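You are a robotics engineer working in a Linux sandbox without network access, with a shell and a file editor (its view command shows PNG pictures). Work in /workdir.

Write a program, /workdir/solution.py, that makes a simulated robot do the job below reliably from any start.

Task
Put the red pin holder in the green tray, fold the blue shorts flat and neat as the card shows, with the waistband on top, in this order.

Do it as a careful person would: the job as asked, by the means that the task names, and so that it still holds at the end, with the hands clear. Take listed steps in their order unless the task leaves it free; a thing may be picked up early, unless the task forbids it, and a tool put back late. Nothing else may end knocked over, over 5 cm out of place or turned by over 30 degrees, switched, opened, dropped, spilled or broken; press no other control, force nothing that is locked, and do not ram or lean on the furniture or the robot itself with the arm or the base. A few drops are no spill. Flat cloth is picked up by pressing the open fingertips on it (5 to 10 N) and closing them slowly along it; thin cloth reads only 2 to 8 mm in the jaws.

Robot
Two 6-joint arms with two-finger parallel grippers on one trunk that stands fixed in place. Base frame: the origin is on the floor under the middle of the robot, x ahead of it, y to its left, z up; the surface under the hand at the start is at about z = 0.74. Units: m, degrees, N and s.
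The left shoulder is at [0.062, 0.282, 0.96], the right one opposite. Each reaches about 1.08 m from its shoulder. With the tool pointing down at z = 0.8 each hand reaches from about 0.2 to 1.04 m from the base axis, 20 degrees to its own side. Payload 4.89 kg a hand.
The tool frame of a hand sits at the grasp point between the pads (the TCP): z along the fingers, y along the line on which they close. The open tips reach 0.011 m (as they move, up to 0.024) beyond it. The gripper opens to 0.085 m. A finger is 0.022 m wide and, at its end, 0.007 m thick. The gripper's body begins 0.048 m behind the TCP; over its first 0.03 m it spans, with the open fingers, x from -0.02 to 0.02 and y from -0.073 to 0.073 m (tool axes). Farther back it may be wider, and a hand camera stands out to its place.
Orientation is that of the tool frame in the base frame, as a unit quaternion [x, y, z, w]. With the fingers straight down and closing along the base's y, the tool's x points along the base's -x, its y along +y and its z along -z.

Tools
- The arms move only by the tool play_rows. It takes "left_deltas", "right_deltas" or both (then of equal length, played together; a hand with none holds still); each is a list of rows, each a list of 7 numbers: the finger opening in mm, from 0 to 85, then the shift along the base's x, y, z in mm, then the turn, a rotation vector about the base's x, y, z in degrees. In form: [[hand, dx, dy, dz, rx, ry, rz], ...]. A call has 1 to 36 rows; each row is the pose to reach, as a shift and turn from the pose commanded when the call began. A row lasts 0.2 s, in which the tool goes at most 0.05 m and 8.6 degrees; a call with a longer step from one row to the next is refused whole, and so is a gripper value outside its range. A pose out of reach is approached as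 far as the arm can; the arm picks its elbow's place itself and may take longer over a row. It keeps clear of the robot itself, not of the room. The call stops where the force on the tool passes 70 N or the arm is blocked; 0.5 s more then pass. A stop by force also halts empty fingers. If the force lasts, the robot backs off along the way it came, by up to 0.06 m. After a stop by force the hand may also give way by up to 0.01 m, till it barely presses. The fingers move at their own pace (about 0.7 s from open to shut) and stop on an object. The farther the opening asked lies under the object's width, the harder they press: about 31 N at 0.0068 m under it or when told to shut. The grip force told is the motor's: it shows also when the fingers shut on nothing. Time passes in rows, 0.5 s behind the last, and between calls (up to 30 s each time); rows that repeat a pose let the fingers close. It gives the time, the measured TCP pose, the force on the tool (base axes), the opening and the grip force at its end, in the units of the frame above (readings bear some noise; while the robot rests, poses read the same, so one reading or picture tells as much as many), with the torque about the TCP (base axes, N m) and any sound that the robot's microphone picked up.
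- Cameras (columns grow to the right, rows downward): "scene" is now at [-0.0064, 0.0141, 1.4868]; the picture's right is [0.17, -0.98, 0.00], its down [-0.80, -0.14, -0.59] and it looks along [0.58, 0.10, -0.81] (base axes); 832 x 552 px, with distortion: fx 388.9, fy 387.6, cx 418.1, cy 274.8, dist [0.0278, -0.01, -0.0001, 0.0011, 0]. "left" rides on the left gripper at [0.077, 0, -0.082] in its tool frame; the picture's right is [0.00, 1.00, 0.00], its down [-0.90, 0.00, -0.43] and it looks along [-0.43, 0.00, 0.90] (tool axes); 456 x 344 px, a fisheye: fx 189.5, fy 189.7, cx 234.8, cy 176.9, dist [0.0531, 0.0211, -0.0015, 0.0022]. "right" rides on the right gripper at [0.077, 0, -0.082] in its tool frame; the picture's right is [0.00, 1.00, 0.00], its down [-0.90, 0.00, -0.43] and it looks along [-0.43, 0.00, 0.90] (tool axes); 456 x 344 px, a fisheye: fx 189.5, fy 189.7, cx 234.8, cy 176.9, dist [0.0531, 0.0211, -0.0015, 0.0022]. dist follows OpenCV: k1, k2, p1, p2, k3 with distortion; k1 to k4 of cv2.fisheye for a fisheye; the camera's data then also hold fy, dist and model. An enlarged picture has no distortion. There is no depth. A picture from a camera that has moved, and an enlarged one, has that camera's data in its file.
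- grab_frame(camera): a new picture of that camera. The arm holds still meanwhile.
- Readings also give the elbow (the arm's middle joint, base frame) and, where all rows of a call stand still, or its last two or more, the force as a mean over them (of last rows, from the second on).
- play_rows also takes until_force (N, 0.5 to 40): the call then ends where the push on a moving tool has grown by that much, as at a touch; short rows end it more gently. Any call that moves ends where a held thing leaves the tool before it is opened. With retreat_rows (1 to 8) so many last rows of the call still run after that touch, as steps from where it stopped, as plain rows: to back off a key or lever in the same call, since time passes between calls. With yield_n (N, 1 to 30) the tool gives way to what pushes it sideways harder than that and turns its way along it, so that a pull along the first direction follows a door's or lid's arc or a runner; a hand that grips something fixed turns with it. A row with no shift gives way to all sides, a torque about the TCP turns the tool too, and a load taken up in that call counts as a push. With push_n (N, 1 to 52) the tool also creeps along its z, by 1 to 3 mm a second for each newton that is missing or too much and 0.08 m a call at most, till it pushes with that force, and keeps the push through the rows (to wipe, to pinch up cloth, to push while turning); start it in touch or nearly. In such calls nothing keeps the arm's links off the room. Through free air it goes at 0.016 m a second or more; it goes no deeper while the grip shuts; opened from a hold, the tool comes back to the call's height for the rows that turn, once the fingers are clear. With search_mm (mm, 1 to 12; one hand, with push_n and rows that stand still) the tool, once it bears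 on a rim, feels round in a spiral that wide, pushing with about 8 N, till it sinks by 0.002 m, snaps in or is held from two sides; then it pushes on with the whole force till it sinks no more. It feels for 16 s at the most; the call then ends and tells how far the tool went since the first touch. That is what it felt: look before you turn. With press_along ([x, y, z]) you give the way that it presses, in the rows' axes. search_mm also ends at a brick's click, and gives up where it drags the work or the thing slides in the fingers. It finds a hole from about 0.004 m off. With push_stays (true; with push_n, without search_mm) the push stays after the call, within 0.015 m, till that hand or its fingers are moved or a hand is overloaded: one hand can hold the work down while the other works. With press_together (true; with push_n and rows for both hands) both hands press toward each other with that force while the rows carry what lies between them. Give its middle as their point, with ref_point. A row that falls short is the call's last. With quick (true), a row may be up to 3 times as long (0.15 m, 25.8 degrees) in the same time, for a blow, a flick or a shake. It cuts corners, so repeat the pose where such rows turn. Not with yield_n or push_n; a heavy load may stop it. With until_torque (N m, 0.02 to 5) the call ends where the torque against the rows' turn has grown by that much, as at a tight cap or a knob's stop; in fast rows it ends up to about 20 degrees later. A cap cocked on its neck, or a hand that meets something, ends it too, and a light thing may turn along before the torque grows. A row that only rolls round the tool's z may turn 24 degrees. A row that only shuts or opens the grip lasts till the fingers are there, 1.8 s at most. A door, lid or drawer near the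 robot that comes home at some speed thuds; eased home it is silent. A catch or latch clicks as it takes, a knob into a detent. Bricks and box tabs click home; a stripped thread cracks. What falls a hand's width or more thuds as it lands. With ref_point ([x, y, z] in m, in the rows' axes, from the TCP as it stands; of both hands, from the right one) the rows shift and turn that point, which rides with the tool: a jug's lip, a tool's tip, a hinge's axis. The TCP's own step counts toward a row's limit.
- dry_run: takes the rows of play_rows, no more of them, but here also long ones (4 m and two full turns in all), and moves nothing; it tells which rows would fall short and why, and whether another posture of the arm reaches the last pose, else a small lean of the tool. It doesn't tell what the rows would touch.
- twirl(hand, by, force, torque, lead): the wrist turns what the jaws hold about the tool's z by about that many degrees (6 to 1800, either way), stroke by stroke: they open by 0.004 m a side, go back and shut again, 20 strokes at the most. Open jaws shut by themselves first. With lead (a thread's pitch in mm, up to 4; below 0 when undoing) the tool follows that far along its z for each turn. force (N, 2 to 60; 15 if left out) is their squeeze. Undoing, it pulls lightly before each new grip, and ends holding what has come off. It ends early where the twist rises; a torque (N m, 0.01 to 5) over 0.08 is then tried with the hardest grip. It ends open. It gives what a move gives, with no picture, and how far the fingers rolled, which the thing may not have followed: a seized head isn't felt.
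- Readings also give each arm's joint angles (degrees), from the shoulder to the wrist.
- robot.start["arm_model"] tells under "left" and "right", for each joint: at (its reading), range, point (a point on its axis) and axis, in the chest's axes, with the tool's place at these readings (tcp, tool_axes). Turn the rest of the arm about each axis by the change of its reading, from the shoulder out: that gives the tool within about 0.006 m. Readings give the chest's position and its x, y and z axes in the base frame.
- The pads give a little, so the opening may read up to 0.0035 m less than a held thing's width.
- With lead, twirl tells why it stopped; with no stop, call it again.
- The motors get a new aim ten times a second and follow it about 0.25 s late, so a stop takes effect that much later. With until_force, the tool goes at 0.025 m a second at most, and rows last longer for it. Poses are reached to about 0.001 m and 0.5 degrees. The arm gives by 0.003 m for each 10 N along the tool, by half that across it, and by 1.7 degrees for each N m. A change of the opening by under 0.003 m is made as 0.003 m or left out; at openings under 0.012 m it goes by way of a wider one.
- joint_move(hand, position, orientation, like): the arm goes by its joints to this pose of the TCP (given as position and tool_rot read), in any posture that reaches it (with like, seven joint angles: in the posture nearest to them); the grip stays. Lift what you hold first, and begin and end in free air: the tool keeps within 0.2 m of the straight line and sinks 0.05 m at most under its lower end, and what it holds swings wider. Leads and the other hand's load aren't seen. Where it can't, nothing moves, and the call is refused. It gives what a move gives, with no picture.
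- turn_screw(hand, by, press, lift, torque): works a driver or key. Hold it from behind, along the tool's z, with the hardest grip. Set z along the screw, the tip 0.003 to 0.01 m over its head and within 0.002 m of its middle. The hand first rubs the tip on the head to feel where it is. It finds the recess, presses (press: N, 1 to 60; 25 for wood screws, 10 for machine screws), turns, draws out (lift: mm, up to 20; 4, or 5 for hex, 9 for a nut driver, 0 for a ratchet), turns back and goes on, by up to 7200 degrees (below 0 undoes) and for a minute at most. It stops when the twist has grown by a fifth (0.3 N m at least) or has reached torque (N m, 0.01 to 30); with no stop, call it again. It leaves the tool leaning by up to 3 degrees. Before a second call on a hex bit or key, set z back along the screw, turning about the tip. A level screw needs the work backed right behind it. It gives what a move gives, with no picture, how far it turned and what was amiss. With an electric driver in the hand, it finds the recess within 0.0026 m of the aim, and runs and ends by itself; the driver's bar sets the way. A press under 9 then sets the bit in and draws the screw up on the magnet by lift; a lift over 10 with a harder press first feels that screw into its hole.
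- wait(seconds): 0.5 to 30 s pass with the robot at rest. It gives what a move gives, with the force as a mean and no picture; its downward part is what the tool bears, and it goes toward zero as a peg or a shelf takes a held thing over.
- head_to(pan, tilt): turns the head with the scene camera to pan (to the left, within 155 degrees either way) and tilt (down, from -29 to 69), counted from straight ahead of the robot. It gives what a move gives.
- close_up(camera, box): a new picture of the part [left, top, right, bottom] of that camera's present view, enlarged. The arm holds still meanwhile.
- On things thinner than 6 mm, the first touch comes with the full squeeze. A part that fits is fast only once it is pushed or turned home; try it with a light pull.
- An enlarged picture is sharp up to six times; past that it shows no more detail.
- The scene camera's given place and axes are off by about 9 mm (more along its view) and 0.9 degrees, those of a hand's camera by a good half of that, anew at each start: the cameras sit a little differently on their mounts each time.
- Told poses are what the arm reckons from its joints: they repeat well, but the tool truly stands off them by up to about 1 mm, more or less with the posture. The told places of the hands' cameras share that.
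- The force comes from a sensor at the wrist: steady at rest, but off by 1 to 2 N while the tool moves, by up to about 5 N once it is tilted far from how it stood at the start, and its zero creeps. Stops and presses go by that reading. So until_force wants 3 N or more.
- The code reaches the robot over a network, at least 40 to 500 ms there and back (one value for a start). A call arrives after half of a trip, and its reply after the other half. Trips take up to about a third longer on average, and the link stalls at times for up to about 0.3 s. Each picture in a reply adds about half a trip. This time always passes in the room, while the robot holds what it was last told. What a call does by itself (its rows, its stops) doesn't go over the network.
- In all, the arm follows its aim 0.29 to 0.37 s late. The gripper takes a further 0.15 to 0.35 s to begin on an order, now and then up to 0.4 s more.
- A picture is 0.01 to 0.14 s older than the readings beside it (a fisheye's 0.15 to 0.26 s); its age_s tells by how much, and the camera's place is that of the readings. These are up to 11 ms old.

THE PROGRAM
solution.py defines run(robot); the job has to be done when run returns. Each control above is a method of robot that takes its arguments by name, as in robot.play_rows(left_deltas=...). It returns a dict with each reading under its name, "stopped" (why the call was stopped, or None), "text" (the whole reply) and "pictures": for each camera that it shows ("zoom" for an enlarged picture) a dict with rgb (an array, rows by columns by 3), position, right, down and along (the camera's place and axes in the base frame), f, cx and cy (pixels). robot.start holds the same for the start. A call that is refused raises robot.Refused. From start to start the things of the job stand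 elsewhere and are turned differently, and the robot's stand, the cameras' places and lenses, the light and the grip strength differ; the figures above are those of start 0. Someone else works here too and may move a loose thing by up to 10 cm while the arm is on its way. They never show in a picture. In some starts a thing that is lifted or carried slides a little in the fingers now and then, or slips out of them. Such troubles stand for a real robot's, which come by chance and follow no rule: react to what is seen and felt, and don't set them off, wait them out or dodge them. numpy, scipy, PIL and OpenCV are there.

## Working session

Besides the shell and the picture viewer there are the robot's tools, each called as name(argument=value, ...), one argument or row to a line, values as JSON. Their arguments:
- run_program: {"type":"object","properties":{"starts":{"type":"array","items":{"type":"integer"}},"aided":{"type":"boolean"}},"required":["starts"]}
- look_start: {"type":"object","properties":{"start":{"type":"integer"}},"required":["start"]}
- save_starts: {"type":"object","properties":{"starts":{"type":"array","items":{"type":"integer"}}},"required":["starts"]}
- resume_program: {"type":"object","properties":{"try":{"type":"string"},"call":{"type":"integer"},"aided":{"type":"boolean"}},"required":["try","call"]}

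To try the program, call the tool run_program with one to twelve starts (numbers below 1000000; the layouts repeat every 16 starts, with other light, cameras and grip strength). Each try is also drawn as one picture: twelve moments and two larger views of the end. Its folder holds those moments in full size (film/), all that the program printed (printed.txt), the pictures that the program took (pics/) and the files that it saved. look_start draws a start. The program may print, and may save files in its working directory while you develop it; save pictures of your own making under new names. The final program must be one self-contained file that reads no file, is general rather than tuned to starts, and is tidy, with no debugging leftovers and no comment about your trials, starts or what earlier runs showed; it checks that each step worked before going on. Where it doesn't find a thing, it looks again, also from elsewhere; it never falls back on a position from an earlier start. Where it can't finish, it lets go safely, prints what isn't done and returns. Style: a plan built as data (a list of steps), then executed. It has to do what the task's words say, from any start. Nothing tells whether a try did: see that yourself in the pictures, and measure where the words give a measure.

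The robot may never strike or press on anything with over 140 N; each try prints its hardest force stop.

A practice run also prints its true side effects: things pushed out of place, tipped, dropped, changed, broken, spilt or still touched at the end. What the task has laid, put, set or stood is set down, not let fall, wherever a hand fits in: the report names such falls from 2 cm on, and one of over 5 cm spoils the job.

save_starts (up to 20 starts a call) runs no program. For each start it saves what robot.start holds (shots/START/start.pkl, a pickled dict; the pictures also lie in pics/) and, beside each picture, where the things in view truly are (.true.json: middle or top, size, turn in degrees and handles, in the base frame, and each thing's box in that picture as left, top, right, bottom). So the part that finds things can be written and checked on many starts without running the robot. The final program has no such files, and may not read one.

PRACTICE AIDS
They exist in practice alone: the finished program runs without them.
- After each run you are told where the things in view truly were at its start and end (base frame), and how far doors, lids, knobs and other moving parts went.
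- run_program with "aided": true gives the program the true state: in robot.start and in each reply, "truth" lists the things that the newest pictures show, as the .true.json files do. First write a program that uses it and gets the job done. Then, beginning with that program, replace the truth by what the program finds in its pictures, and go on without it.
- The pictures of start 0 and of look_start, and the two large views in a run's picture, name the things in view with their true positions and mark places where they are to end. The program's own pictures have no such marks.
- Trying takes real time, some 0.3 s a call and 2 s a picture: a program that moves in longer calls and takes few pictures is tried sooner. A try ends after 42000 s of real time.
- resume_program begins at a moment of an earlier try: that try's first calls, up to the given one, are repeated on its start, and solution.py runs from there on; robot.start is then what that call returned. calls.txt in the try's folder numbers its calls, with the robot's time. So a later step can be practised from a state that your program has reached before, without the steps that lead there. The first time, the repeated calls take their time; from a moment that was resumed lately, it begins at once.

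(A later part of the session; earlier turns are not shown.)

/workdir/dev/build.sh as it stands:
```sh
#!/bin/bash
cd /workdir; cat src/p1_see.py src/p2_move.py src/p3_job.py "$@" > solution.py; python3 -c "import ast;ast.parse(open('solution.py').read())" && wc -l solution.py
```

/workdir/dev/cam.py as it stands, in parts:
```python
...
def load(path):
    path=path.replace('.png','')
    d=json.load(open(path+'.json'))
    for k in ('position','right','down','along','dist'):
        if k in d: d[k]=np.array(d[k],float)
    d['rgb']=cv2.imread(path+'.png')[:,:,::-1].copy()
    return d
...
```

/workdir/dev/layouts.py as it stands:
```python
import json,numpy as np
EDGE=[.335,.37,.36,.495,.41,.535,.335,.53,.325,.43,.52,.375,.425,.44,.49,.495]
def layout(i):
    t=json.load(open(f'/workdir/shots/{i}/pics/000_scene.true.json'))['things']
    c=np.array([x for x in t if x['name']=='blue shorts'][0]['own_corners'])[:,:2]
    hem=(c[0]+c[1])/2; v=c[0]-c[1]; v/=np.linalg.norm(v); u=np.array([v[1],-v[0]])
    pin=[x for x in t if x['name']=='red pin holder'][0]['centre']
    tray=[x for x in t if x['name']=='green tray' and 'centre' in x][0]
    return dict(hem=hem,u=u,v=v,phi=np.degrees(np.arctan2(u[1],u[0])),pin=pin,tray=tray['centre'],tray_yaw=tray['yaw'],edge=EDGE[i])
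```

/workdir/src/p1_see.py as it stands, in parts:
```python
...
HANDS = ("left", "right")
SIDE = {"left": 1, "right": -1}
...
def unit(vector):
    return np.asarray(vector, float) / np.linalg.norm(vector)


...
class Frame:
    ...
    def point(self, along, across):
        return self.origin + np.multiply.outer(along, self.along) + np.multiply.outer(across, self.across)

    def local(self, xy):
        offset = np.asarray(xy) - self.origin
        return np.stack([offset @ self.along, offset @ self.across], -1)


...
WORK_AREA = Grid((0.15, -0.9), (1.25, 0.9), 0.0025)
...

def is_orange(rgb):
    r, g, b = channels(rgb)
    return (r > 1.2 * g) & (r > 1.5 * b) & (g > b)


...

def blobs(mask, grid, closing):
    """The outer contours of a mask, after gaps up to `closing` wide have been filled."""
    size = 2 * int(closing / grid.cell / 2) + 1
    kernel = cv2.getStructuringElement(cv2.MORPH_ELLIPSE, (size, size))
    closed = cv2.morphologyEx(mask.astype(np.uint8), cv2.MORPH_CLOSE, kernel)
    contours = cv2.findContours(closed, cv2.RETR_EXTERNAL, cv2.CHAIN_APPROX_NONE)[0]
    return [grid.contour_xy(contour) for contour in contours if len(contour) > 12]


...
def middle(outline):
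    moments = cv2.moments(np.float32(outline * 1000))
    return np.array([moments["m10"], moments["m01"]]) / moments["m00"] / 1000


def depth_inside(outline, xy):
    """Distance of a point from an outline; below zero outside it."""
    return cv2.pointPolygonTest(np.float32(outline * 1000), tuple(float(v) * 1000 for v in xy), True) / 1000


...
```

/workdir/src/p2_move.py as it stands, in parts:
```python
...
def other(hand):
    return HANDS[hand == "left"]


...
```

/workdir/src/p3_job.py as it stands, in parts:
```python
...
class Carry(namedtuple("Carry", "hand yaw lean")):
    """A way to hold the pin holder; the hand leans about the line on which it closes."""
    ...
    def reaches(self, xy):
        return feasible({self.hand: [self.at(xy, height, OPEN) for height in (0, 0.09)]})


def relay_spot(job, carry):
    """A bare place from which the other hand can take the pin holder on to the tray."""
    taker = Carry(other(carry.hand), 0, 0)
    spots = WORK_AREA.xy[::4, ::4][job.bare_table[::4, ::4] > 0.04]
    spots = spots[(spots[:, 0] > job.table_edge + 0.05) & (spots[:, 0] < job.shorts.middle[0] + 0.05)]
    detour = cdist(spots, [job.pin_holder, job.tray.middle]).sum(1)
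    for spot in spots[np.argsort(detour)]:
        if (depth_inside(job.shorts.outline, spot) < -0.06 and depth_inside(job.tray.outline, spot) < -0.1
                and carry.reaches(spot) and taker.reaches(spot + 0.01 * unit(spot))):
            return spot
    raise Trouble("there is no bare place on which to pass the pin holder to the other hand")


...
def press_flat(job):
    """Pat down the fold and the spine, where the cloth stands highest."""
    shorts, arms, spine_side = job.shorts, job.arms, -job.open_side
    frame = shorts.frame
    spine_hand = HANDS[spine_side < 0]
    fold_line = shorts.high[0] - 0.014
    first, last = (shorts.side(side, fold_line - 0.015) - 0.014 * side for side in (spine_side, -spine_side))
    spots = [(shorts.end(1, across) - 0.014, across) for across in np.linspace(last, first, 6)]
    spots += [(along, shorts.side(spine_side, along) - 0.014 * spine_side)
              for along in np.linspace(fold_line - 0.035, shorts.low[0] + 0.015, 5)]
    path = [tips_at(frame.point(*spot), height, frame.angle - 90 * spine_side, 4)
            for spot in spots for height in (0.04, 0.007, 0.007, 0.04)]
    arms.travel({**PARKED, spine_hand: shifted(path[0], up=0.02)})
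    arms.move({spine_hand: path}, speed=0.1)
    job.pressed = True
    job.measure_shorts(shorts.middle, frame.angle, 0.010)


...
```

```bash
cd /workdir
cat > dev/mock.py <<'E'
"""Offline mock: exact kinematics, flat synthetic pictures, ideal cloth."""
import sys,pickle,time,json; sys.path.insert(0,'/workdir/dev')
import numpy as np, cv2
from scipy.spatial.transform import Rotation as Rot
from layouts import layout
S={}
exec(''.join(open('/workdir/src/'+f).read() for f in ('p1_see.py','p2_move.py','p3_job.py')),S)
class Refused(Exception): pass
SPREAD=np.array([[0,.24],[0,.03],[.143,0],[0,-.03],[0,-.24],[.25,-.19],[.365,-.146],[.365,.146],[.25,.19]])
class Robot:
    Refused=Refused
    def __init__(s,i):
        s.L=layout(i); st=pickle.load(open(f'/workdir/shots/{i}/start.pkl','rb')); s.st=st
        s.p={h:np.array(st[h+'_position']) for h in S['HANDS']}; s.R={h:Rot.from_quat(st[h+'_tool_rot']) for h in S['HANDS']}; s.g={h:85. for h in S['HANDS']}
        s.cloth=s.L['hem']+SPREAD[:,:1]*s.L['u']+SPREAD[:,1:]*s.L['v']; s.pin=np.array(s.L['pin'][:2]); s.held=None; s.t=0; s.worst=(1,); s.stage=0; s.calls=0
        s.start={**s.read(),'pictures':{c:s.pic(c) for c in ('scene','left','right')}}
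    def read(s):
        r={'stopped':None,'text':'','time_s':s.t}
        for h in S['HANDS']:
            g=s.g[h]; f=0
            if s.held==h: g,f=50,30
            elif g==0: g,f=8,30
            r.update({h+'_position':s.p[h].tolist(),h+'_tool_rot':s.R[h].as_quat().tolist(),h+'_finger_gap':g/1000,h+'_grip_force':f,h+'_ft_force':[0,0,0]})
        return r
    def pic(s,c):
        p=dict(s.st['pictures'][c]); H,W=p['rgb'].shape[:2]
        if c!='scene':
            M=s.R[c].as_matrix(); p['position']=s.p[c]+M@[0.077,0,-0.082]
            a=np.arcsin(.43); p['right']=M@[0,1,0]; p['down']=M@[-np.cos(a),0,-np.sin(a)]; p['along']=M@[-np.sin(a),0,np.cos(a)]
        p['dist']=[0]*5; u,v=np.meshgrid((np.arange(W)-p['cx'])/p['f'],(np.arange(H)-p['cy'])/p['fy'])
        if c=='scene': d=np.stack([u,v,0*u+1],-1)
        else: t=np.hypot(u,v)+1e-9; d=np.stack([u/t*np.sin(t),v/t*np.sin(t),np.cos(t)],-1)
        d=d@np.array([p['right'],p['down'],p['along']]); o=np.array(p['position'])
        img=np.zeros((H,W,3),np.uint8)
        def layer(poly,z,col):
            m=np.zeros((1400,2000),np.uint8); cv2.fillPoly(m,[np.int32(np.round((poly+[0,1])[:,::-1]*1000))],255)
            xy=o[:2]+d[...,:2]*((z-o[2])/np.minimum(d[...,2:],-1e-3))
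            a=cv2.remap(m,np.float32((xy[...,1]+1)*1000),np.float32(xy[...,0]*1000),cv2.INTER_LINEAR)[...,None]/255
            img[:]=img*(1-a)+a*np.array(col)
        e=s.L['edge']; img[:]=(40,35,30)
        layer(np.array([[e,-.8],[e,.8],[1.3,.8],[1.3,-.8]]),.74,(200,120,50)); layer(np.array([[e+.015,-.78],[e+.015,.78],[1.3,.78],[1.3,-.78]]),.74,(140,140,135))
        layer(np.array([[e+.02,-.5],[e+.02,.5],[e+.045,.5],[e+.045,-.5]]),.74,(190,160,50))
        layer(s.cloth,.745,(40,60,130)); layer(cv2.boxPoints((tuple(s.L['tray'][:2]),(.14,.2),s.L['tray_yaw'])),.755,(20,70,45))
        a=np.linspace(0,6.28,30); layer(s.pin+.022*np.c_[np.cos(a),np.sin(a)],.762,(170,20,20))
        p['rgb']=img; return p
    def grab_frame(s,camera): s.t+=.3; return {'pictures':{camera:s.pic(camera)}}
    def head_to(s,**k): print('   head_to',k)
    def play_rows(s,left_deltas=None,right_deltas=None,**kw):
        json.dumps([left_deltas,right_deltas,kw]); s.calls+=1
        D={h:np.array(d) for h,d in (('left',left_deltas),('right',right_deltas)) if d}; p0,R0=dict(s.p),dict(s.R)
        f=sys._getframe(); names=[]
        while f: names.append(f.f_code.co_name); f=f.f_back
        n=len(next(iter(D.values()))); assert n<=36; s.t+=.2*n+.8
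        for i in range(n):
            for h,d in D.items():
                p=p0[h]+d[i,1:4]/1000; R=Rot.from_rotvec(d[i,4:],degrees=True)*R0[h]
                assert np.linalg.norm(p-s.p[h])<=.05 and (R*s.R[h].inv()).magnitude()<np.radians(8.6) and 0<=d[i,0]<=85,(names[:5],i)
                s.p[h],s.R[h],s.g[h]=p,R,d[i,0]
                if 20<d[i,0]<50 and np.linalg.norm(p[:2]-s.pin)<.015 and p[2]<.78: s.held=h
                if s.held==h:
                    s.pin=(p+R.apply([0,0,.012]))[:2]
                    if d[i,0]>55: s.held=None
            m=S['margin']({h:S['Pose'](s.p[h],s.R[h],0) for h in S['HANDS']})
            s.worst=min(s.worst,(round(float(m),3),names[2:5],s.p['left'].round(2).tolist(),s.p['right'].round(2).tolist()))
        J=s.job
        if kw.get('push_n')==5:
            a=[p0[h][:2] for h in S['HANDS']]; b=[s.p[h][:2] for h in S['HANDS']]; t=np.radians(S['heading'](b[0]-b[1])-S['heading'](a[0]-a[1]))
            s.cloth=(s.cloth-np.mean(a,0))@np.array([[np.cos(t),np.sin(t)],[-np.sin(t),np.cos(t)]])+np.mean(b,0); print('   slide',(np.mean(b,0)-np.mean(a,0)).round(3),round(np.degrees(t)))
        if 'carry_cloth' in names and s.g['left']==0:
            fr=J.spread.frame
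            if 'lay_leg_on_leg' in names and s.stage==0:
                s.side=np.sign(fr.local(s.p['left'][:2])[1]); s.stage=1
                s.cloth=fr.point(*(np.array([[0,.24],[0,.03],[.143,.008],[.365,.008],[.365,.146],[.25,.19]])*[1,s.side]).T); print('   fold',S['best_leg_fold'](J.spread))
            if 'fold_in_half' in names and s.p['left'][2]<.79:
                x=fr.local(s.p['left'][:2])[0]+.02; s.cloth=fr.point(*(np.array([[x-.195,.205],[x-.195,.008],[x,.008],[x,.235]])*[1,s.side]).T)
            if 'turn_over' in names and s.p['left'][2]<.79:
                x=fr.local(s.p['left'][:2])[0]+.02; s.cloth=fr.point(*(np.array([[x-.195,.235],[x-.195,.008],[x,.008],[x,.205]])*[1,s.side]).T)
        return s.read()
init=S['Job'].__init__
def init2(self,robot): init(self,robot); robot.job=self
S['Job'].__init__=init2
for i in map(int,sys.argv[1:]) if sys.argv[1:] else range(16):
    t=time.time(); r=Robot(i); print('layout',i); S['run'](r)
    print('   sim %.0f s, %d calls, cpu %.1f'%(r.t,r.calls,time.time()-t),'worst',r.worst,'x',r.cloth[:,0].min().round(3),r.cloth[:,0].max().round(3),'edge',r.L['edge'],'waist0',(r.L['hem'][0]+.365).round(3))
E
python3 dev/mock.py 0 5 10 2>&1 | tail -30
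```

```text
layout 0
   fold (1, 0, 0, 0)
Done: the folded shorts are 0.229 m wide and 0.193 m long.
   sim 122 s, 36 calls, cpu 3.9 worst (0.039, ['move', 'travel', 'pick_pin_holder'], [0.6, -0.27, 0.85], [0.42, -0.64, 1.05]) x 0.44 0.636 edge 0.335 waist0 0.73
layout 5
   slide [-0.034  0.037] -4
   fold (-1, 10, 30, 20)
Done: the folded shorts are 0.229 m wide and 0.193 m long.
   sim 149 s, 47 calls, cpu 5.9 worst (0.007, ['move', 'carry_cloth', 'lay_leg_on_leg'], [0.56, -0.27, 0.86], [0.89, -0.21, 0.83]) x 0.594 0.79 edge 0.535 waist0 0.954
layout 10
   slide [-0.103  0.   ] 0
   fold (-1, 0, 30, 0)
Done: the folded shorts are 0.230 m wide and 0.192 m long.
   sim 151 s, 47 calls, cpu 5.4 worst (-0.005, ['move', 'travel', 'press_flat'], [0.42, 0.64, 1.05], [0.76, 0.19, 0.82]) x 0.58 0.775 edge 0.52 waist0 1.007
```

```bash
cd /workdir; python3 - <<'E'
s=open('src/p3_job.py').read()
s=s.replace("    spine_hand = HANDS[spine_side < 0]\n","    hand = HANDS[int(shorts.middle[1] < 0)]\n").replace("frame.angle - 90 * spine_side, 4)","frame.angle - 90 * SIDE[hand], 4)").replace("spine_hand:","hand:")
open('src/p3_job.py','w').write(s)
E
python3 dev/mock.py 2>&1 | grep -v Done | paste -s | sed 's/layout/\nlayout/g; s/\t */ /g'
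```

```text
layout 0 fold (1, 0, 0, 0) sim 123 s, 36 calls, cpu 4.7 worst (0.039, ['move', 'travel', 'pick_pin_holder'], [0.6, -0.27, 0.85], [0.42, -0.64, 1.05]) x 0.44 0.636 edge 0.335 waist0 0.73 
layout 1 fold (-1, 0, 0, 0) sim 125 s, 36 calls, cpu 4.4 worst (0.016, ['move', 'move_pin_holder', 'carry_out'], [0.42, 0.64, 1.05], [0.68, 0.29, 0.86]) x 0.44 0.643 edge 0.37 waist0 0.768 
layout 2 slide [-0.096 -0.001] -1 fold (1, 0, 0, 0) sim 149 s, 47 calls, cpu 5.0 worst (0.024, ['move', 'travel', 'pick_pin_holder'], [0.69, -0.21, 0.85], [0.42, -0.64, 1.05]) x 0.441 0.637 edge 0.36 waist0 0.862 
layout 3 put the pin holder in the tray: there is no bare place on which to pass the pin holder to the other hand put the pin holder in the tray: there is no bare place on which to pass the pin holder to the other hand put the pin holder in the tray: there is no bare place on which to pass the pin holder to the other hand put the pin holder in the tray: there is no bare place on which to pass the pin holder to the other hand put the pin holder in the tray: there is no bare place on which to pass the pin holder to the other hand put the pin holder in the tray: there is no bare place on which to pass the pin holder to the other hand put the pin holder in the tray: there is no bare place on which to pass the pin holder to the other hand Not done (it did not come out as it should): put the pin holder in the tray; bring the shorts within reach; lay one leg on the other; fold the hems to the waist; turn the waistband to the top; press the shorts flat sim 94 s, 33 calls, cpu 14.2 worst (0.061, ['move', 'look_wide', 'find_pin_holder_again'], [0.42, 0.64, 1.06], [0.83, -0.55, 1.06]) x 0.543 0.928 edge 0.495 waist0 0.921 
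layout 4 slide [-0.094  0.009] 13 fold (1, 0, 0, 0) sim 133 s, 40 calls, cpu 3.4 worst (0.01, ['move', 'travel', 'pick_pin_holder'], [0.73, -0.26, 0.86], [0.42, -0.64, 1.05]) x 0.47 0.665 edge 0.41 waist0 0.89 
layout 5 slide [-0.034  0.037] -4 fold (-1, 10, 30, 20) sim 149 s, 47 calls, cpu 4.7 worst (0.007, ['move', 'carry_cloth', 'lay_leg_on_leg'], [0.56, -0.27, 0.86], [0.89, -0.21, 0.83]) x 0.594 0.79 edge 0.535 waist0 0.954 
layout 6 fold (-1, 0, 0, 0) sim 123 s, 36 calls, cpu 3.5 worst (0.027, ['move', 'move_pin_holder', 'carry_out'], [0.42, 0.64, 1.05], [0.62, 0.33, 0.86]) x 0.436 0.654 edge 0.335 waist0 0.733 
layout 7 slide [-0.005 -0.018] 2 fold (-1, 10, 30, 10) sim 152 s, 47 calls, cpu 4.6 worst (0.014, ['move', 'travel', 'pinch'], [0.56, -0.26, 0.81], [0.89, -0.17, 0.81]) x 0.59 0.785 edge 0.53 waist0 0.92 
layout 8 fold (-1, 0, 0, 0) sim 123 s, 36 calls, cpu 3.5 worst (0.044, ['move', 'carry_cloth', 'lay_leg_on_leg'], [0.42, -0.17, 0.9], [0.75, -0.15, 0.85]) x 0.449 0.657 edge 0.325 waist0 0.774 
layout 9 slide [-0.083 -0.018] 3 fold (-1, 0, 0, 0) sim 135 s, 40 calls, cpu 3.6 worst (0.013, ['move', 'lay_leg_on_leg', 'carry_out'], [0.47, 0.2, 0.82], [0.79, 0.11, 0.82]) x 0.49 0.685 edge 0.43 waist0 0.898 
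layout 10 slide [-0.103  0.   ] 0 fold (-1, 0, 30, 0) sim 152 s, 47 calls, cpu 4.2 worst (0.008, ['move', 'lay_leg_on_leg', 'carry_out'], [0.55, 0.25, 0.82], [0.87, 0.17, 0.82]) x 0.58 0.775 edge 0.52 waist0 1.007 
layout 11 slide [-0.056 -0.004] -6 fold (1, 0, 0, 0) sim 149 s, 47 calls, cpu 4.2 worst (0.012, ['move', 'lay_leg_on_leg', 'carry_out'], [0.75, -0.17, 0.82], [0.42, -0.26, 0.82]) x 0.44 0.635 edge 0.375 waist0 0.822 
layout 12 slide [-0.071 -0.014] 8 fold (-1, 0, 0, 0) sim 151 s, 47 calls, cpu 4.3 worst (0.007, ['move', 'lay_leg_on_leg', 'carry_out'], [0.46, 0.21, 0.82], [0.79, 0.13, 0.82]) x 0.485 0.68 edge 0.425 waist0 0.881 
layout 13 slide [-0.063 -0.003] -4 fold (1, 0, 10, 0) sim 133 s, 40 calls, cpu 3.8 worst (0.012, ['move', 'lay_leg_on_leg', 'carry_out'], [0.8, -0.16, 0.82], [0.48, -0.24, 0.82]) x 0.499 0.695 edge 0.44 waist0 0.888 
layout 14 slide [-0.061 -0.021] -1 fold (1, 0, 20, 0) sim 150 s, 47 calls, cpu 4.2 worst (0.013, ['move', 'travel', 'pinch'], [0.85, 0.19, 0.81], [0.53, 0.27, 0.81]) x 0.55 0.745 edge 0.49 waist0 0.934 
layout 15 slide [-0.015 -0.082] -2 fold (1, 0, 20, 0) sim 150 s, 47 calls, cpu 4.2 worst (0.01, ['move', 'travel', 'pinch'], [0.86, 0.19, 0.81], [0.53, 0.27, 0.81]) x 0.554 0.749 edge 0.495 waist0 0.894
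```

```bash
cd /workdir; python3 - <<'E'
s=open('src/p3_job.py').read()
s=s.replace('''    taker = Carry(other(carry.hand), 0, 0)
    spots = WORK_AREA.xy[::4, ::4][job.bare_table[::4, ::4] > 0.04]
    spots = spots[(spots[:, 0] > job.table_edge + 0.05) & (spots[:, 0] < job.shorts.middle[0] + 0.05)]
    detour = cdist(spots, [job.pin_holder, job.tray.middle]).sum(1)
    for spot in spots[np.argsort(detour)]:
        if (depth_inside(job.shorts.outline, spot) < -0.06 and depth_inside(job.tray.outline, spot) < -0.1
                and carry.reaches(spot) and taker.reaches(spot + 0.01 * unit(spot))):
            return spot
''','''    taker = Carry(other(carry.hand), 0, 0)
    spots = WORK_AREA.xy[::4, ::4][job.bare_table[::4, ::4] > 0.03]
    spots = spots[(spots[:, 0] > job.table_edge + 0.04) & (spots[:, 0] < job.shorts.middle[0] + 0.05)]
    room = np.array([min(0.06, -depth_inside(job.shorts.outline, spot), -depth_inside(job.tray.outline, spot) - 0.025,
                         spot[0] - job.table_edge) for spot in spots])
    detour = cdist(spots, [job.pin_holder, job.tray.middle]).sum(1)
    for i in np.argsort(detour - 30 * room):
        if room[i] > 0.035 and carry.reaches(spots[i]) and taker.reaches(spots[i] + 0.01 * unit(spots[i])):
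            return spots[i]
''')
open('src/p3_job.py','w').write(s)
s=open('src/p1_see.py').read()
print(s[s.index('def is_orange'):s.index('def blobs')])
E
python3 dev/mock.py 3 5 7 15 2>&1 | grep -v Done | paste -s | sed 's/layout/\nlayout/g; s/\t */ /g' | cut -c1-250
cat > dev/v1.py <<'E'
ZOOM_AFTER = ('wipe', 'carry_cloth')
E
dev/build.sh dev/log.py dev/v1.py
```

```text
def is_orange(rgb):
    r, g, b = channels(rgb)
    return (r > 1.2 * g) & (r > 1.5 * b) & (g > b)


def is_bare_table(rgb):
    colours = channels(rgb)
    return (colours.min(0) > 0.82 * colours.max(0)) & (colours.min(0) > 0.5) & (colours.max(0) < 1.5)




layout 3 slide [-0.041  0.042] 4 fold (-1, 0, 20, 0) sim 152 s, 47 calls, cpu 5.6 worst (0.012, ['move', 'travel', 'pinch'], [0.53, -0.26, 0.81], [0.86, -0.17, 0.81]) x 0.555 0.75 edge 0.495 waist0 0.921 
layout 5 slide [-0.034  0.037] -4 fold (-1, 10, 30, 20) sim 149 s, 47 calls, cpu 6.2 worst (0.007, ['move', 'carry_cloth', 'lay_leg_on_leg'], [0.56, -0.27, 0.86], [0.89, -0.21, 0.83]) x 0.594 0.79 edge 0.535 waist0 0.954 
layout 7 slide [-0.005 -0.018] 2 fold (-1, 10, 30, 10) sim 151 s, 47 calls, cpu 5.4 worst (0.013, ['move', 'move_pin_holder', 'carry_out'], [0.42, 0.64, 1.05], [0.64, 0.27, 0.85]) x 0.59 0.785 edge 0.53 waist0 0.92 
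layout 15 slide [-0.015 -0.082] -2 fold (1, 0, 20, 0) sim 150 s, 47 calls, cpu 5.7 worst (0.01, ['move', 'travel', 'pinch'], [0.86, 0.19, 0.81], [0.53, 0.27, 0.81]) x 0.554 0.749 edge 0.495 waist0 0.894
1108 solution.py
```

run_program(
  starts=[0,1,2,3,4,5,7,8,10,12,14,15],
  aided=true,
)

```text
start 0: the program ran to its end; ended at 71 s after 42 calls; force stops 0; side effects: none; picture: runs/009_start0/film.png
truly, at the start (base frame, m): red pin holder middle [0.605, -0.266, 0.758], turned -45.0 degrees; green tray top [0.486, 0.463, 0.744], turned -79.0 degrees; blue shorts middle [0.547, 0.08, 0.743], its own corners (two of the hem, then the upper outer ends) [[0.366, 0.32, 0.748], [0.365, -0.16, 0.748], [0.729, -0.068, 0.748], [0.729, 0.224, 0.752]], the middle of its top edge [0.73, 0.08, 0.742], 100% lying open; green tray middle [0.486, 0.463, 0.752], turned -79.0 degrees; folding card middle [0.881, 0.085, 0.873], turned -89.0 degrees; paper bag pack middle [0.935, -0.31, 0.755], turned -88.0 degrees
truly, at the end (base frame, m): red pin holder middle [0.49, 0.463, 0.762], turned -45.0 degrees; green tray top [0.486, 0.463, 0.744], turned -79.0 degrees; blue shorts middle [0.549, -0.023, 0.748], its own corners (two of the hem, then the upper outer ends) [[0.366, -0.114, 0.757], [0.366, -0.159, 0.744], [0.73, -0.067, 0.745], [0.724, -0.047, 0.775]], the middle of its top edge [0.73, 0.072, 0.754], 50% lying open; green tray middle [0.486, 0.463, 0.752], turned -79.0 degrees
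lay one leg on the other: the cloth slipped out of the fingers
Not done (the shorts do not lie spread out): lay one leg on the other; fold the hems to the waist; turn the waistband to the top; press the shorts flat
real 641 s

start 1: the program ran to its end; ended at 149 s after 89 calls; force stops 0; side effects: none; picture: runs/009_start1/film.png
truly, at the start (base frame, m): red pin holder middle [0.81, -0.385, 0.758], turned 114.0 degrees; green tray top [0.689, 0.296, 0.744], turned -57.0 degrees; blue shorts middle [0.584, -0.073, 0.743], its own corners (two of the hem, then the upper outer ends) [[0.414, 0.175, 0.748], [0.392, -0.304, 0.748], [0.759, -0.229, 0.748], [0.773, 0.063, 0.752]], the middle of its top edge [0.767, -0.082, 0.742], 100% lying open; green tray middle [0.689, 0.296, 0.752], turned -57.0 degrees
truly, at the end (base frame, m): red pin holder middle [0.865, -0.361, 0.758], turned 113.0 degrees; green tray top [0.689, 0.296, 0.744], turned -57.0 degrees; blue shorts middle [0.584, -0.073, 0.743], its own corners (two of the hem, then the upper outer ends) [[0.414, 0.175, 0.748], [0.392, -0.304, 0.748], [0.759, -0.229, 0.748], [0.773, 0.063, 0.752]], the middle of its top edge [0.767, -0.082, 0.742], 100% lying open
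put the pin holder in the tray: the fingers missed the pin holder
put the pin holder in the tray: the fingers met something on the way down to the pin holder
put the pin holder in the tray: the fingers met something on the way down to the pin holder
put the pin holder in the tray: the fingers met something on the way down to the pin holder
put the pin holder in the tray: the fingers met something on the way down to the pin holder
put the pin holder in the tray: the fingers met something on the way down to the pin holder
put the pin holder in the tray: the fingers met something on the way down to the pin holder
Not done (it did not come out as it should): put the pin holder in the tray; bring the shorts within reach; lay one leg on the other; fold the hems to the waist; turn the waistband to the top; press the shorts flat
real 482 s

start 2: the program ran to its end; ended at 90 s after 58 calls; force stops 0; side effects: none; picture: runs/009_start2/film.png
truly, at the start (base frame, m): red pin holder middle [0.71, -0.298, 0.758], turned 135.0 degrees; green tray top [0.666, 0.484, 0.744], turned -55.0 degrees; blue shorts middle [0.678, 0.059, 0.743], its own corners (two of the hem, then the upper outer ends) [[0.492, 0.295, 0.748], [0.502, -0.185, 0.748], [0.864, -0.085, 0.748], [0.857, 0.207, 0.752]], the middle of its top edge [0.861, 0.063, 0.742], 100% lying open; green tray middle [0.666, 0.484, 0.752], turned -55.0 degrees
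truly, at the end (base frame, m): red pin holder middle [0.671, 0.487, 0.762], turned 135.0 degrees; green tray top [0.666, 0.484, 0.744], turned -55.0 degrees; blue shorts middle [0.588, -0.046, 0.747], its own corners (two of the hem, then the upper outer ends) [[0.406, -0.14, 0.757], [0.405, -0.184, 0.744], [0.769, -0.09, 0.745], [0.765, -0.064, 0.769]], the middle of its top edge [0.768, 0.054, 0.748], 51% lying open; green tray middle [0.666, 0.484, 0.752], turned -55.0 degrees
lay one leg on the other: the cloth slipped out of the fingers
Not done (the shorts do not lie spread out): lay one leg on the other; fold the hems to the waist; turn the waistband to the top; press the shorts flat
real 746 s

start 3: the program ran to its end; ended at 116 s after 71 calls; force stops 0; side effects: none; picture: runs/009_start3/film.png
truly, at the start (base frame, m): red pin holder middle [0.834, -0.552, 0.758], turned -67.0 degrees; green tray top [0.759, 0.307, 0.744], turned -115.0 degrees; blue shorts middle [0.737, -0.089, 0.743], its own corners (two of the hem, then the upper outer ends) [[0.569, 0.16, 0.748], [0.543, -0.318, 0.748], [0.91, -0.245, 0.753], [0.924, 0.045, 0.758]], the middle of its top edge [0.918, -0.099, 0.749], 100% lying open; green tray middle [0.759, 0.307, 0.752], turned -115.0 degrees
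truly, at the end (base frame, m): red pin holder middle [0.762, 0.307, 0.762], turned -63.0 degrees; green tray top [0.759, 0.307, 0.744], turned -115.0 degrees; blue shorts middle [0.692, 0.061, 0.747], its own corners (two of the hem, then the upper outer ends) [[0.511, 0.2, 0.745], [0.509, 0.156, 0.757], [0.866, 0.083, 0.769], [0.873, 0.099, 0.749]], the middle of its top edge [0.872, -0.039, 0.75], 50% lying open
put the pin holder in the tray: the fingers missed the pin holder
lay one leg on the other: the cloth slipped out of the fingers
Not done (the shorts do not lie spread out): lay one leg on the other; fold the hems to the waist; turn the waistband to the top; press the shorts flat
real 825 s

start 4: the program ran to its end; ended at 72 s after 48 calls; force stops 0; side effects: none; picture: runs/009_start4/film.png
truly, at the start (base frame, m): red pin holder middle [0.735, -0.261, 0.758], turned -48.0 degrees; green tray top [0.76, 0.371, 0.744], turned -115.0 degrees; blue shorts middle [0.701, 0.002, 0.743], its own corners (two of the hem, then the upper outer ends) [[0.578, 0.276, 0.748], [0.471, -0.192, 0.748], [0.846, -0.182, 0.748], [0.911, 0.103, 0.751]], the middle of its top edge [0.88, -0.038, 0.742], 100% lying open; green tray middle [0.76, 0.371, 0.752], turned -115.0 degrees
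truly, at the end (base frame, m): red pin holder middle [0.762, 0.37, 0.762], turned -48.0 degrees; green tray top [0.76, 0.371, 0.744], turned -115.0 degrees; blue shorts middle [0.637, -0.042, 0.747], its own corners (two of the hem, then the upper outer ends) [[0.453, -0.134, 0.755], [0.452, -0.177, 0.744], [0.816, -0.09, 0.745], [0.814, -0.064, 0.765]], the middle of its top edge [0.818, 0.056, 0.748], 51% lying open
lay one leg on the other: the cloth slipped out of the fingers
Not done (the shorts do not lie spread out): lay one leg on the other; fold the hems to the waist; turn the waistband to the top; press the shorts flat
real 733 s

start 5: the program ran to its end; ended at 109 s after 64 calls; force stops 0; side effects: none; picture: runs/009_start5/film.png
truly, at the start (base frame, m): red pin holder middle [0.879, -0.487, 0.758], turned -41.0 degrees; green tray top [0.83, 0.261, 0.744], turned -107.0 degrees; blue shorts middle [0.77, -0.152, 0.743], its own corners (two of the hem, then the upper outer ends) [[0.572, 0.074, 0.748], [0.607, -0.405, 0.748], [0.963, -0.286, 0.748], [0.941, 0.005, 0.752]], the middle of its top edge [0.953, -0.139, 0.742], 100% lying open; green tray middle [0.83, 0.261, 0.752], turned -107.0 degrees
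truly, at the end (base frame, m): red pin holder middle [0.834, 0.262, 0.762], turned -40.0 degrees; green tray top [0.83, 0.261, 0.744], turned -107.0 degrees; blue shorts middle [0.735, -0.108, 0.743], its own corners (two of the hem, then the upper outer ends) [[0.555, 0.133, 0.746], [0.556, -0.339, 0.747], [0.914, -0.244, 0.742], [0.917, 0.033, 0.751]], the middle of its top edge [0.917, -0.109, 0.742], 100% lying open
lay one leg on the other: the left hand fell short of its goal
lay one leg on the other: the left hand fell short of its goal
lay one leg on the other: the fingers did not catch the cloth
Not done (it did not come out as it should): lay one leg on the other; fold the hems to the waist; turn the waistband to the top; press the shorts flat
real 632 s

start 7: the program ran to its end; ended at 109 s after 64 calls; force stops 0; side effects: none; picture: runs/009_start7/film.png
truly, at the start (base frame, m): red pin holder middle [0.914, -0.33, 0.758], turned 86.0 degrees; green tray top [0.772, 0.423, 0.744], turned -61.0 degrees; blue shorts middle [0.736, -0.026, 0.743], its own corners (two of the hem, then the upper outer ends) [[0.564, 0.221, 0.748], [0.546, -0.259, 0.748], [0.913, -0.18, 0.748], [0.923, 0.112, 0.752]], the middle of its top edge [0.919, -0.033, 0.742], 100% lying open; green tray middle [0.772, 0.423, 0.752], turned -61.0 degrees
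truly, at the end (base frame, m): red pin holder middle [0.776, 0.424, 0.762], turned 85.0 degrees; green tray top [0.772, 0.423, 0.744], turned -61.0 degrees; blue shorts middle [0.733, -0.019, 0.744], its own corners (two of the hem, then the upper outer ends) [[0.549, 0.219, 0.746], [0.576, -0.264, 0.749], [0.912, -0.129, 0.761], [0.911, 0.119, 0.751]], the middle of its top edge [0.911, -0.023, 0.742], 97% lying open
lay one leg on the other: a move was stopped (stopped in row 5 (left hand): the held thing left the tool; the commanded pose is now the measured one)
lay one leg on the other: the shorts are out of reach
lay one leg on the other: the shorts are out of reach
Not done (it did not come out as it should): lay one leg on the other; fold the hems to the waist; turn the waistband to the top; press the shorts flat
real 716 s

start 8: the program ran to its end; ended at 97 s after 67 calls; force stops 0; side effects: none; picture: runs/009_start8/film.png
truly, at the start (base frame, m): red pin holder middle [0.69, -0.43, 0.758], turned -101.0 degrees; green tray top [0.524, 0.309, 0.744], turned -98.0 degrees; blue shorts middle [0.589, -0.093, 0.743], its own corners (two of the hem, then the upper outer ends) [[0.425, 0.159, 0.748], [0.392, -0.32, 0.748], [0.761, -0.253, 0.748], [0.781, 0.038, 0.752]], the middle of its top edge [0.772, -0.106, 0.742], 100% lying open; green tray middle [0.524, 0.309, 0.752], turned -98.0 degrees; folding card middle [0.891, -0.136, 0.873], turned -99.0 degrees
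truly, at the end (base frame, m): red pin holder middle [0.531, 0.307, 0.762], turned -100.0 degrees; green tray top [0.524, 0.309, 0.744], turned -98.0 degrees; blue shorts middle [0.606, 0.032, 0.746], its own corners (two of the hem, then the upper outer ends) [[0.427, 0.15, 0.742], [0.444, 0.161, 0.759], [0.775, 0.06, 0.774], [0.782, 0.063, 0.747]], the middle of its top edge [0.783, -0.066, 0.759], 50% lying open
fold the hems to the waist: the fingers did not catch the cloth
fold the hems to the waist: the fingers did not catch the cloth
fold the hems to the waist: the fingers did not catch the cloth
Not done (it did not come out as it should): fold the hems to the waist; turn the waistband to the top; press the shorts flat
real 1064 s

start 10: the program ran to its end; ended at 233 s after 144 calls; force stops 0; side effects: none; picture: runs/009_start10/film.png
truly, at the start (base frame, m): red pin holder middle [0.933, -0.275, 0.758], turned -171.0 degrees; green tray top [0.823, 0.359, 0.744], turned -81.0 degrees; blue shorts middle [0.823, -0.012, 0.743], its own corners (two of the hem, then the upper outer ends) [[0.642, 0.228, 0.748], [0.642, -0.252, 0.748], [1.006, -0.16, 0.748], [1.005, 0.132, 0.752]], the middle of its top edge [1.006, -0.012, 0.742], 100% lying open; green tray middle [0.823, 0.359, 0.752], turned -81.0 degrees
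truly, at the end (base frame, m): red pin holder middle [0.826, 0.361, 0.762], turned -171.0 degrees; green tray top [0.823, 0.359, 0.744], turned -81.0 degrees; blue shorts middle [0.814, 0.096, 0.75], its own corners (two of the hem, then the upper outer ends) [[0.771, 0.226, 0.741], [0.749, 0.232, 0.746], [0.727, 0.133, 0.745], [0.711, 0.105, 0.755]], the middle of its top edge [0.728, -0.005, 0.742], 30% lying open
lay one leg on the other: the fingers did not catch the cloth
lay one leg on the other: the fingers did not catch the cloth
fold the hems to the waist: the fingers did not catch the cloth
fold the hems to the waist: the fingers did not catch the cloth
turn the waistband to the top: the right hand fell short of its goal
turn the waistband to the top: the fingers did not catch the cloth
turn the waistband to the top: the fingers did not catch the cloth
Not done (it did not come out as it should): turn the waistband to the top; press the shorts flat
real 2343 s

start 12: the program ran to its end; ended at 120 s after 59 calls; force stops 0; side effects: none; picture: runs/009_start12/film.png
truly, at the start (base frame, m): red pin holder middle [0.829, -0.295, 0.758], turned 56.0 degrees; green tray top [0.641, 0.367, 0.744], turned -72.0 degrees; blue shorts middle [0.695, -0.057, 0.743], its own corners (two of the hem, then the upper outer ends) [[0.551, 0.207, 0.748], [0.481, -0.268, 0.748], [0.854, -0.23, 0.748], [0.896, 0.059, 0.752]], the middle of its top edge [0.876, -0.084, 0.742], 100% lying open; green tray middle [0.641, 0.367, 0.752], turned -72.0 degrees
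truly, at the end (base frame, m): red pin holder middle [0.645, 0.368, 0.762], turned 56.0 degrees; green tray top [0.641, 0.367, 0.744], turned -72.0 degrees; blue shorts middle [0.637, 0.052, 0.747], its own corners (two of the hem, then the upper outer ends) [[0.454, 0.188, 0.744], [0.454, 0.147, 0.755], [0.813, 0.07, 0.771], [0.817, 0.093, 0.748]], the middle of its top edge [0.818, -0.047, 0.75], 51% lying open
lay one leg on the other: the cloth slipped out of the fingers
Not done (the shorts do not lie spread out): lay one leg on the other; fold the hems to the waist; turn the waistband to the top; press the shorts flat
real 862 s

start 14: the program ran to its end; ended at 104 s after 59 calls; force stops 0; side effects: none; picture: runs/009_start14/film.png
truly, at the start (base frame, m): red pin holder middle [0.818, -0.18, 0.758], turned -12.0 degrees; green tray top [0.816, 0.411, 0.744], turned -90.0 degrees; blue shorts middle [0.751, 0.074, 0.743], its own corners (two of the hem, then the upper outer ends) [[0.565, 0.31, 0.748], [0.574, -0.169, 0.748], [0.936, -0.07, 0.748], [0.93, 0.222, 0.751]], the middle of its top edge [0.934, 0.078, 0.742], 100% lying open; green tray middle [0.816, 0.411, 0.752], turned -90.0 degrees
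truly, at the end (base frame, m): red pin holder middle [0.819, 0.412, 0.762], turned -16.0 degrees; green tray top [0.816, 0.411, 0.744], turned -90.0 degrees; blue shorts middle [0.707, -0.051, 0.747], its own corners (two of the hem, then the upper outer ends) [[0.529, -0.156, 0.757], [0.533, -0.198, 0.744], [0.891, -0.083, 0.745], [0.883, -0.061, 0.77]], the middle of its top edge [0.883, 0.057, 0.748], 50% lying open
lay one leg on the other: the cloth slipped out of the fingers
Not done (the shorts do not lie spread out): lay one leg on the other; fold the hems to the waist; turn the waistband to the top; press the shorts flat
real 799 s

start 15: the program ran to its end; ended at 115 s after 70 calls; force stops 0; side effects: none; picture: runs/009_start15/film.png
truly, at the start (base frame, m): red pin holder middle [0.884, -0.362, 0.758], turned 19.0 degrees; green tray top [0.705, 0.488, 0.744], turned -76.0 degrees; blue shorts middle [0.71, 0.141, 0.743], its own corners (two of the hem, then the upper outer ends) [[0.519, 0.373, 0.748], [0.539, -0.106, 0.748], [0.899, 0.001, 0.748], [0.886, 0.293, 0.752]], the middle of its top edge [0.893, 0.149, 0.742], 100% lying open; green tray middle [0.705, 0.488, 0.752], turned -76.0 degrees
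truly, at the end (base frame, m): red pin holder middle [0.709, 0.488, 0.762], turned 18.0 degrees; green tray top [0.705, 0.488, 0.744], turned -76.0 degrees; blue shorts middle [0.687, 0.135, 0.743], its own corners (two of the hem, then the upper outer ends) [[0.518, 0.376, 0.744], [0.505, -0.107, 0.746], [0.868, -0.01, 0.746], [0.865, 0.267, 0.741]], the middle of its top edge [0.868, 0.135, 0.742], 100% lying open; green tray middle [0.705, 0.488, 0.752], turned -76.0 degrees
lay one leg on the other: a move was stopped (stopped in row 5 (right hand): the held thing left the tool; the commanded pose is now the measured one)
lay one leg on the other: the shorts have been moved
lay one leg on the other: the shorts have been moved
Not done (it did not come out as it should): lay one leg on the other; fold the hems to the waist; turn the waistband to the top; press the shorts flat
real 724 s
```

```bash
cd /workdir; cut -c1-260 runs/009_start2/log.txt | sed 's/lay_leg_on_leg/LEG/; s/move_pin_holder/PIN/' | grep -v "survey>"
```

```text
== look over the table
    T [[0.492, 0.295, 0.748], [0.502, -0.185, 0.748], [0.864, -0.085, 0.748], [0.857, 0.207, 0.752]] neck [0.861, 0.063, 0.742] top 0.759
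    state: hem [0.495 0.055] 1.2 edge 0.39749999999999996 pin [ 0.7086387 -0.2965894] true [0.71, -0.298, 0.758] tray [0.66850638 0.4866783 ] true [0.666, 0.484, 0.752]
== put the pin holder in the tray
PIN>pick_pin_holder>travel>move t=11.3 real 39 | l [0.4197, 0.6397, 1.0512] F[0.8, 0.0, -0.3] g85.3/0 | r [0.7088, -0.2968, 0.8542] F[0.1, 0.5, 0.2] g85.3/0 
PIN>pick_pin_holder>move t=13.1 real 48 | r [0.7096, -0.2983, 0.8047] F[0.1, -0.3, -0.1] g85.3/0 
PIN>pick_pin_holder>feel_down t=15.6 real 54 | r [0.71, -0.2991, 0.764] F[0.1, 0.1, 0.0] g85.3/0 
PIN>pick_pin_holder>move t=17.0 real 58 | r [0.71, -0.299, 0.7641] F[-0.1, 0.3, 0.6] g49.3/25 
PIN>move t=18.6 real 65 | r [0.6799, -0.2206, 0.7825] F[-0.7, -0.6, 2.5] g49.3/25 
PIN>feel_down t=19.7 real 70 | r [0.6798, -0.2205, 0.7825] F[0.1, -0.2, 0.1] g49.3/25 ["stopped in row 2 (right hand): the force on the tool changed by as much as was asked; the commanded pose now lies on the row's line, as far along as the tool go
PIN>move t=22.3 real 79 | r [0.6799, -0.2202, 0.8543] F[-0.1, -0.1, -0.3] g85.3/0 
PIN>pick_pin_holder>travel>move t=27.7 real 94 | l [0.6786, -0.2216, 0.8543] F[-0.1, -0.1, 0.1] g85.3/0 | r [0.4198, -0.6397, 1.0503] F[0.2, -0.2, 0.1] g85.3/0 
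PIN>pick_pin_holder>move t=29.4 real 102 | l [0.6801, -0.2201, 0.8038] F[0.3, 0.2, 0.0] g85.3/0 
PIN>pick_pin_holder>feel_down t=31.6 real 108 | l [0.6789, -0.22, 0.7642] F[0.5, 0.1, -0.1] g85.3/0 
PIN>pick_pin_holder>move t=33.1 real 113 | l [0.679, -0.22, 0.7644] F[0.6, 0.3, 0.1] g49.3/25 
PIN>bring_over_tray>move t=38.8 real 136 | l [0.6681, 0.4859, 0.8] F[0.2, -0.1, -0.4] g49.3/24 
    drift [ 0.    -0.004]
PIN>feel_down t=41.5 real 151 | l [0.6691, 0.4869, 0.7685] F[0.3, 0.2, 0.1] g49.3/25 ["stopped in row 8 (left hand): the force on the tool changed by as much as was asked; the commanded pose now lies on the row's line, as far along as the tool got"
PIN>move t=44.1 real 159 | l [0.6679, 0.4865, 0.8541] F[0.1, -0.1, -0.2] g85.3/0 
    state: hem [0.495 0.055] 1.2 edge 0.39749999999999996 pin [0.67229879 0.4875939 ] true [0.671, 0.487, 0.762] tray [0.66850638 0.4866783 ] true [0.666, 0.484, 0.752]
== bring the shorts within reach
slide_shorts>travel>move t=48.3 real 172 | l [0.5321, 0.2264, 0.8207] F[0.0, -0.2, 0.2] g50.3/0 | r [0.5388, -0.1135, 0.8209] F[0.0, -0.1, -0.4] g50.3/0 
    drift [0. 0.]
slide_shorts>move t=50.0 real 185 | l [0.5322, 0.2259, 0.7694] F[0.3, 0.0, 0.0] g50.3/0 | r [0.5389, -0.1135, 0.769] F[0.0, 0.1, -0.1] g50.3/0 
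    T [[0.492, 0.295, 0.748], [0.502, -0.185, 0.748], [0.864, -0.085, 0.748], [0.857, 0.207, 0.751]] neck [0.861, 0.063, 0.742] top 0.759
slide_shorts t=53.5 real 304 | l [0.4413, 0.2253, 0.7632] F[1.6, 0.1, 4.6] g50.3/0 | r [0.442, -0.1151, 0.7628] F[1.7, 0.0, 4.4] g50.3/0 
    T [[0.403, 0.296, 0.746], [0.404, -0.186, 0.746], [0.768, -0.093, 0.747], [0.767, 0.201, 0.751]] neck [0.768, 0.056, 0.742] top 0.758
slide_shorts>move t=54.7 real 326 | l [0.4402, 0.2251, 0.8114] F[0.4, 0.3, -0.3] g50.3/0 | r [0.4408, -0.1153, 0.8111] F[-0.4, -0.2, -0.6] g50.3/0 
    T [[0.402, 0.296, 0.746], [0.404, -0.186, 0.746], [0.768, -0.093, 0.747], [0.766, 0.2, 0.751]] neck [0.768, 0.056, 0.742] top 0.758
slide_shorts>measure_spread>measure_shorts>look_down_on>travel>move t=57.8 real 334 | l [0.586, 0.1354, 0.9308] F[0.2, 0.4, -0.3] g85.3/0 | r [0.5854, -0.0241, 0.9302] F[-0.2, 0.2, 0.0] g85.3/0 
    seen: middle [0.587 0.055] angle 0.0 width 0.478 length 0.370 area 0.1415
    leg fold (1, 0, 0, 0)
    state: hem [0.402 0.055] 0.2 edge 0.39749999999999996 pin [0.67229879 0.4875939 ] true [0.671, 0.487, 0.762] tray [0.66850638 0.4866783 ] true [0.666, 0.484, 0.752]
== lay one leg on the other
    leg fold (1, 0, 0, 0)
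LEG>pinch>travel>move t=63.9 real 352 | l [0.7491, 0.1841, 0.8084] F[0.1, 0.3, 0.2] g29.9/0 | r [0.4209, 0.2747, 0.809] F[0.3, -0.3, 0.1] g29.6/0 
    drift [0. 0.]
LEG>pinch>move t=65.6 real 366 | l [0.7495, 0.1835, 0.7741] F[0.4, 0.0, 0.3] g29.9/0 | r [0.4203, 0.2759, 0.7735] F[0.0, 0.4, 0.0] g29.6/0 
    T [[0.402, 0.296, 0.746], [0.404, -0.186, 0.746], [0.768, -0.093, 0.747], [0.767, 0.201, 0.747]] neck [0.768, 0.056, 0.742] top 0.753
LEG>pinch t=69.0 real 470 | l [0.7497, 0.1691, 0.7673] F[-1.2, 2.9, 7.6] g7.5/7 | r [0.4204, 0.2624, 0.7661] F[1.1, 1.6, 6.8] g7.5/9 
    T [[0.408, 0.276, 0.75], [0.406, -0.185, 0.746], [0.768, -0.09, 0.747], [0.767, 0.178, 0.741]] neck [0.768, 0.058, 0.742] top 0.754
LEG>carry_cloth>move t=74.5 real 621 | l [0.7494, -0.0633, 0.7752] F[0.0, 0.8, 2.7] g6.5/4 | r [0.4214, -0.1554, 0.7731] F[0.4, 1.0, 9.3] g2.0/24 
    T [[0.408, -0.142, 0.75], [0.406, -0.185, 0.745], [0.768, -0.091, 0.746], [0.764, -0.053, 0.748]] neck [0.768, 0.05, 0.752] top 0.784
let_go t=78.0 real 712 | l [0.7492, -0.0631, 0.8277] F[0.6, -0.1, -0.5] g26.5/0 | r [0.4208, -0.1556, 0.8278] F[0.2, 0.1, -0.5] g22.1/0 
    T [[0.406, -0.14, 0.757], [0.405, -0.184, 0.744], [0.769, -0.09, 0.745], [0.765, -0.064, 0.769]] neck [0.768, 0.054, 0.748] top 0.783
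find_spread_again>measure_spread>measure_shorts>look_down_on>travel>move t=81.1 real 720 | l [0.5875, 0.1346, 0.9315] F[0.8, 0.5, 0.0] g85.3/0 | r [0.5876, -0.0251, 0.9311] F[-0.5, 0.2, -0.1] g85.3/0 
find_spread_again>measure_spread>measure_shorts>look_down_on>travel>move t=83.6 real 728 | l [0.5757, 0.0284, 0.9306] F[0.1, 0.1, 0.0] g85.3/0 | r [0.5775, -0.1304, 0.9309] F[-0.1, 0.2, -0.5] g85.3/0 
    seen: middle [ 0.59  -0.066] angle 0.2 width 0.234 length 0.385 area 0.0700
    state: hem [0.402 0.055] 0.2 edge 0.39749999999999996 pin [0.67229879 0.4875939 ] true [0.671, 0.487, 0.762] tray [0.66850638 0.4866783 ] true [0.666, 0.484, 0.752]
let_go t=85.9 real 735 | l [0.5757, 0.0284, 0.9305] F[0.2, 0.0, 0.1] g85.3/0 | r [0.577, -0.1314, 0.9307] F[0.3, 0.1, -0.3] g85.3/0 
 t=89.6 real 744 | l [0.4204, 0.6401, 1.0511] F[0.5, 0.2, -0.3] g85.3/0 | r [0.4192, -0.6402, 1.0512] F[0.0, 0.4, -0.4] g85.3/0 
```

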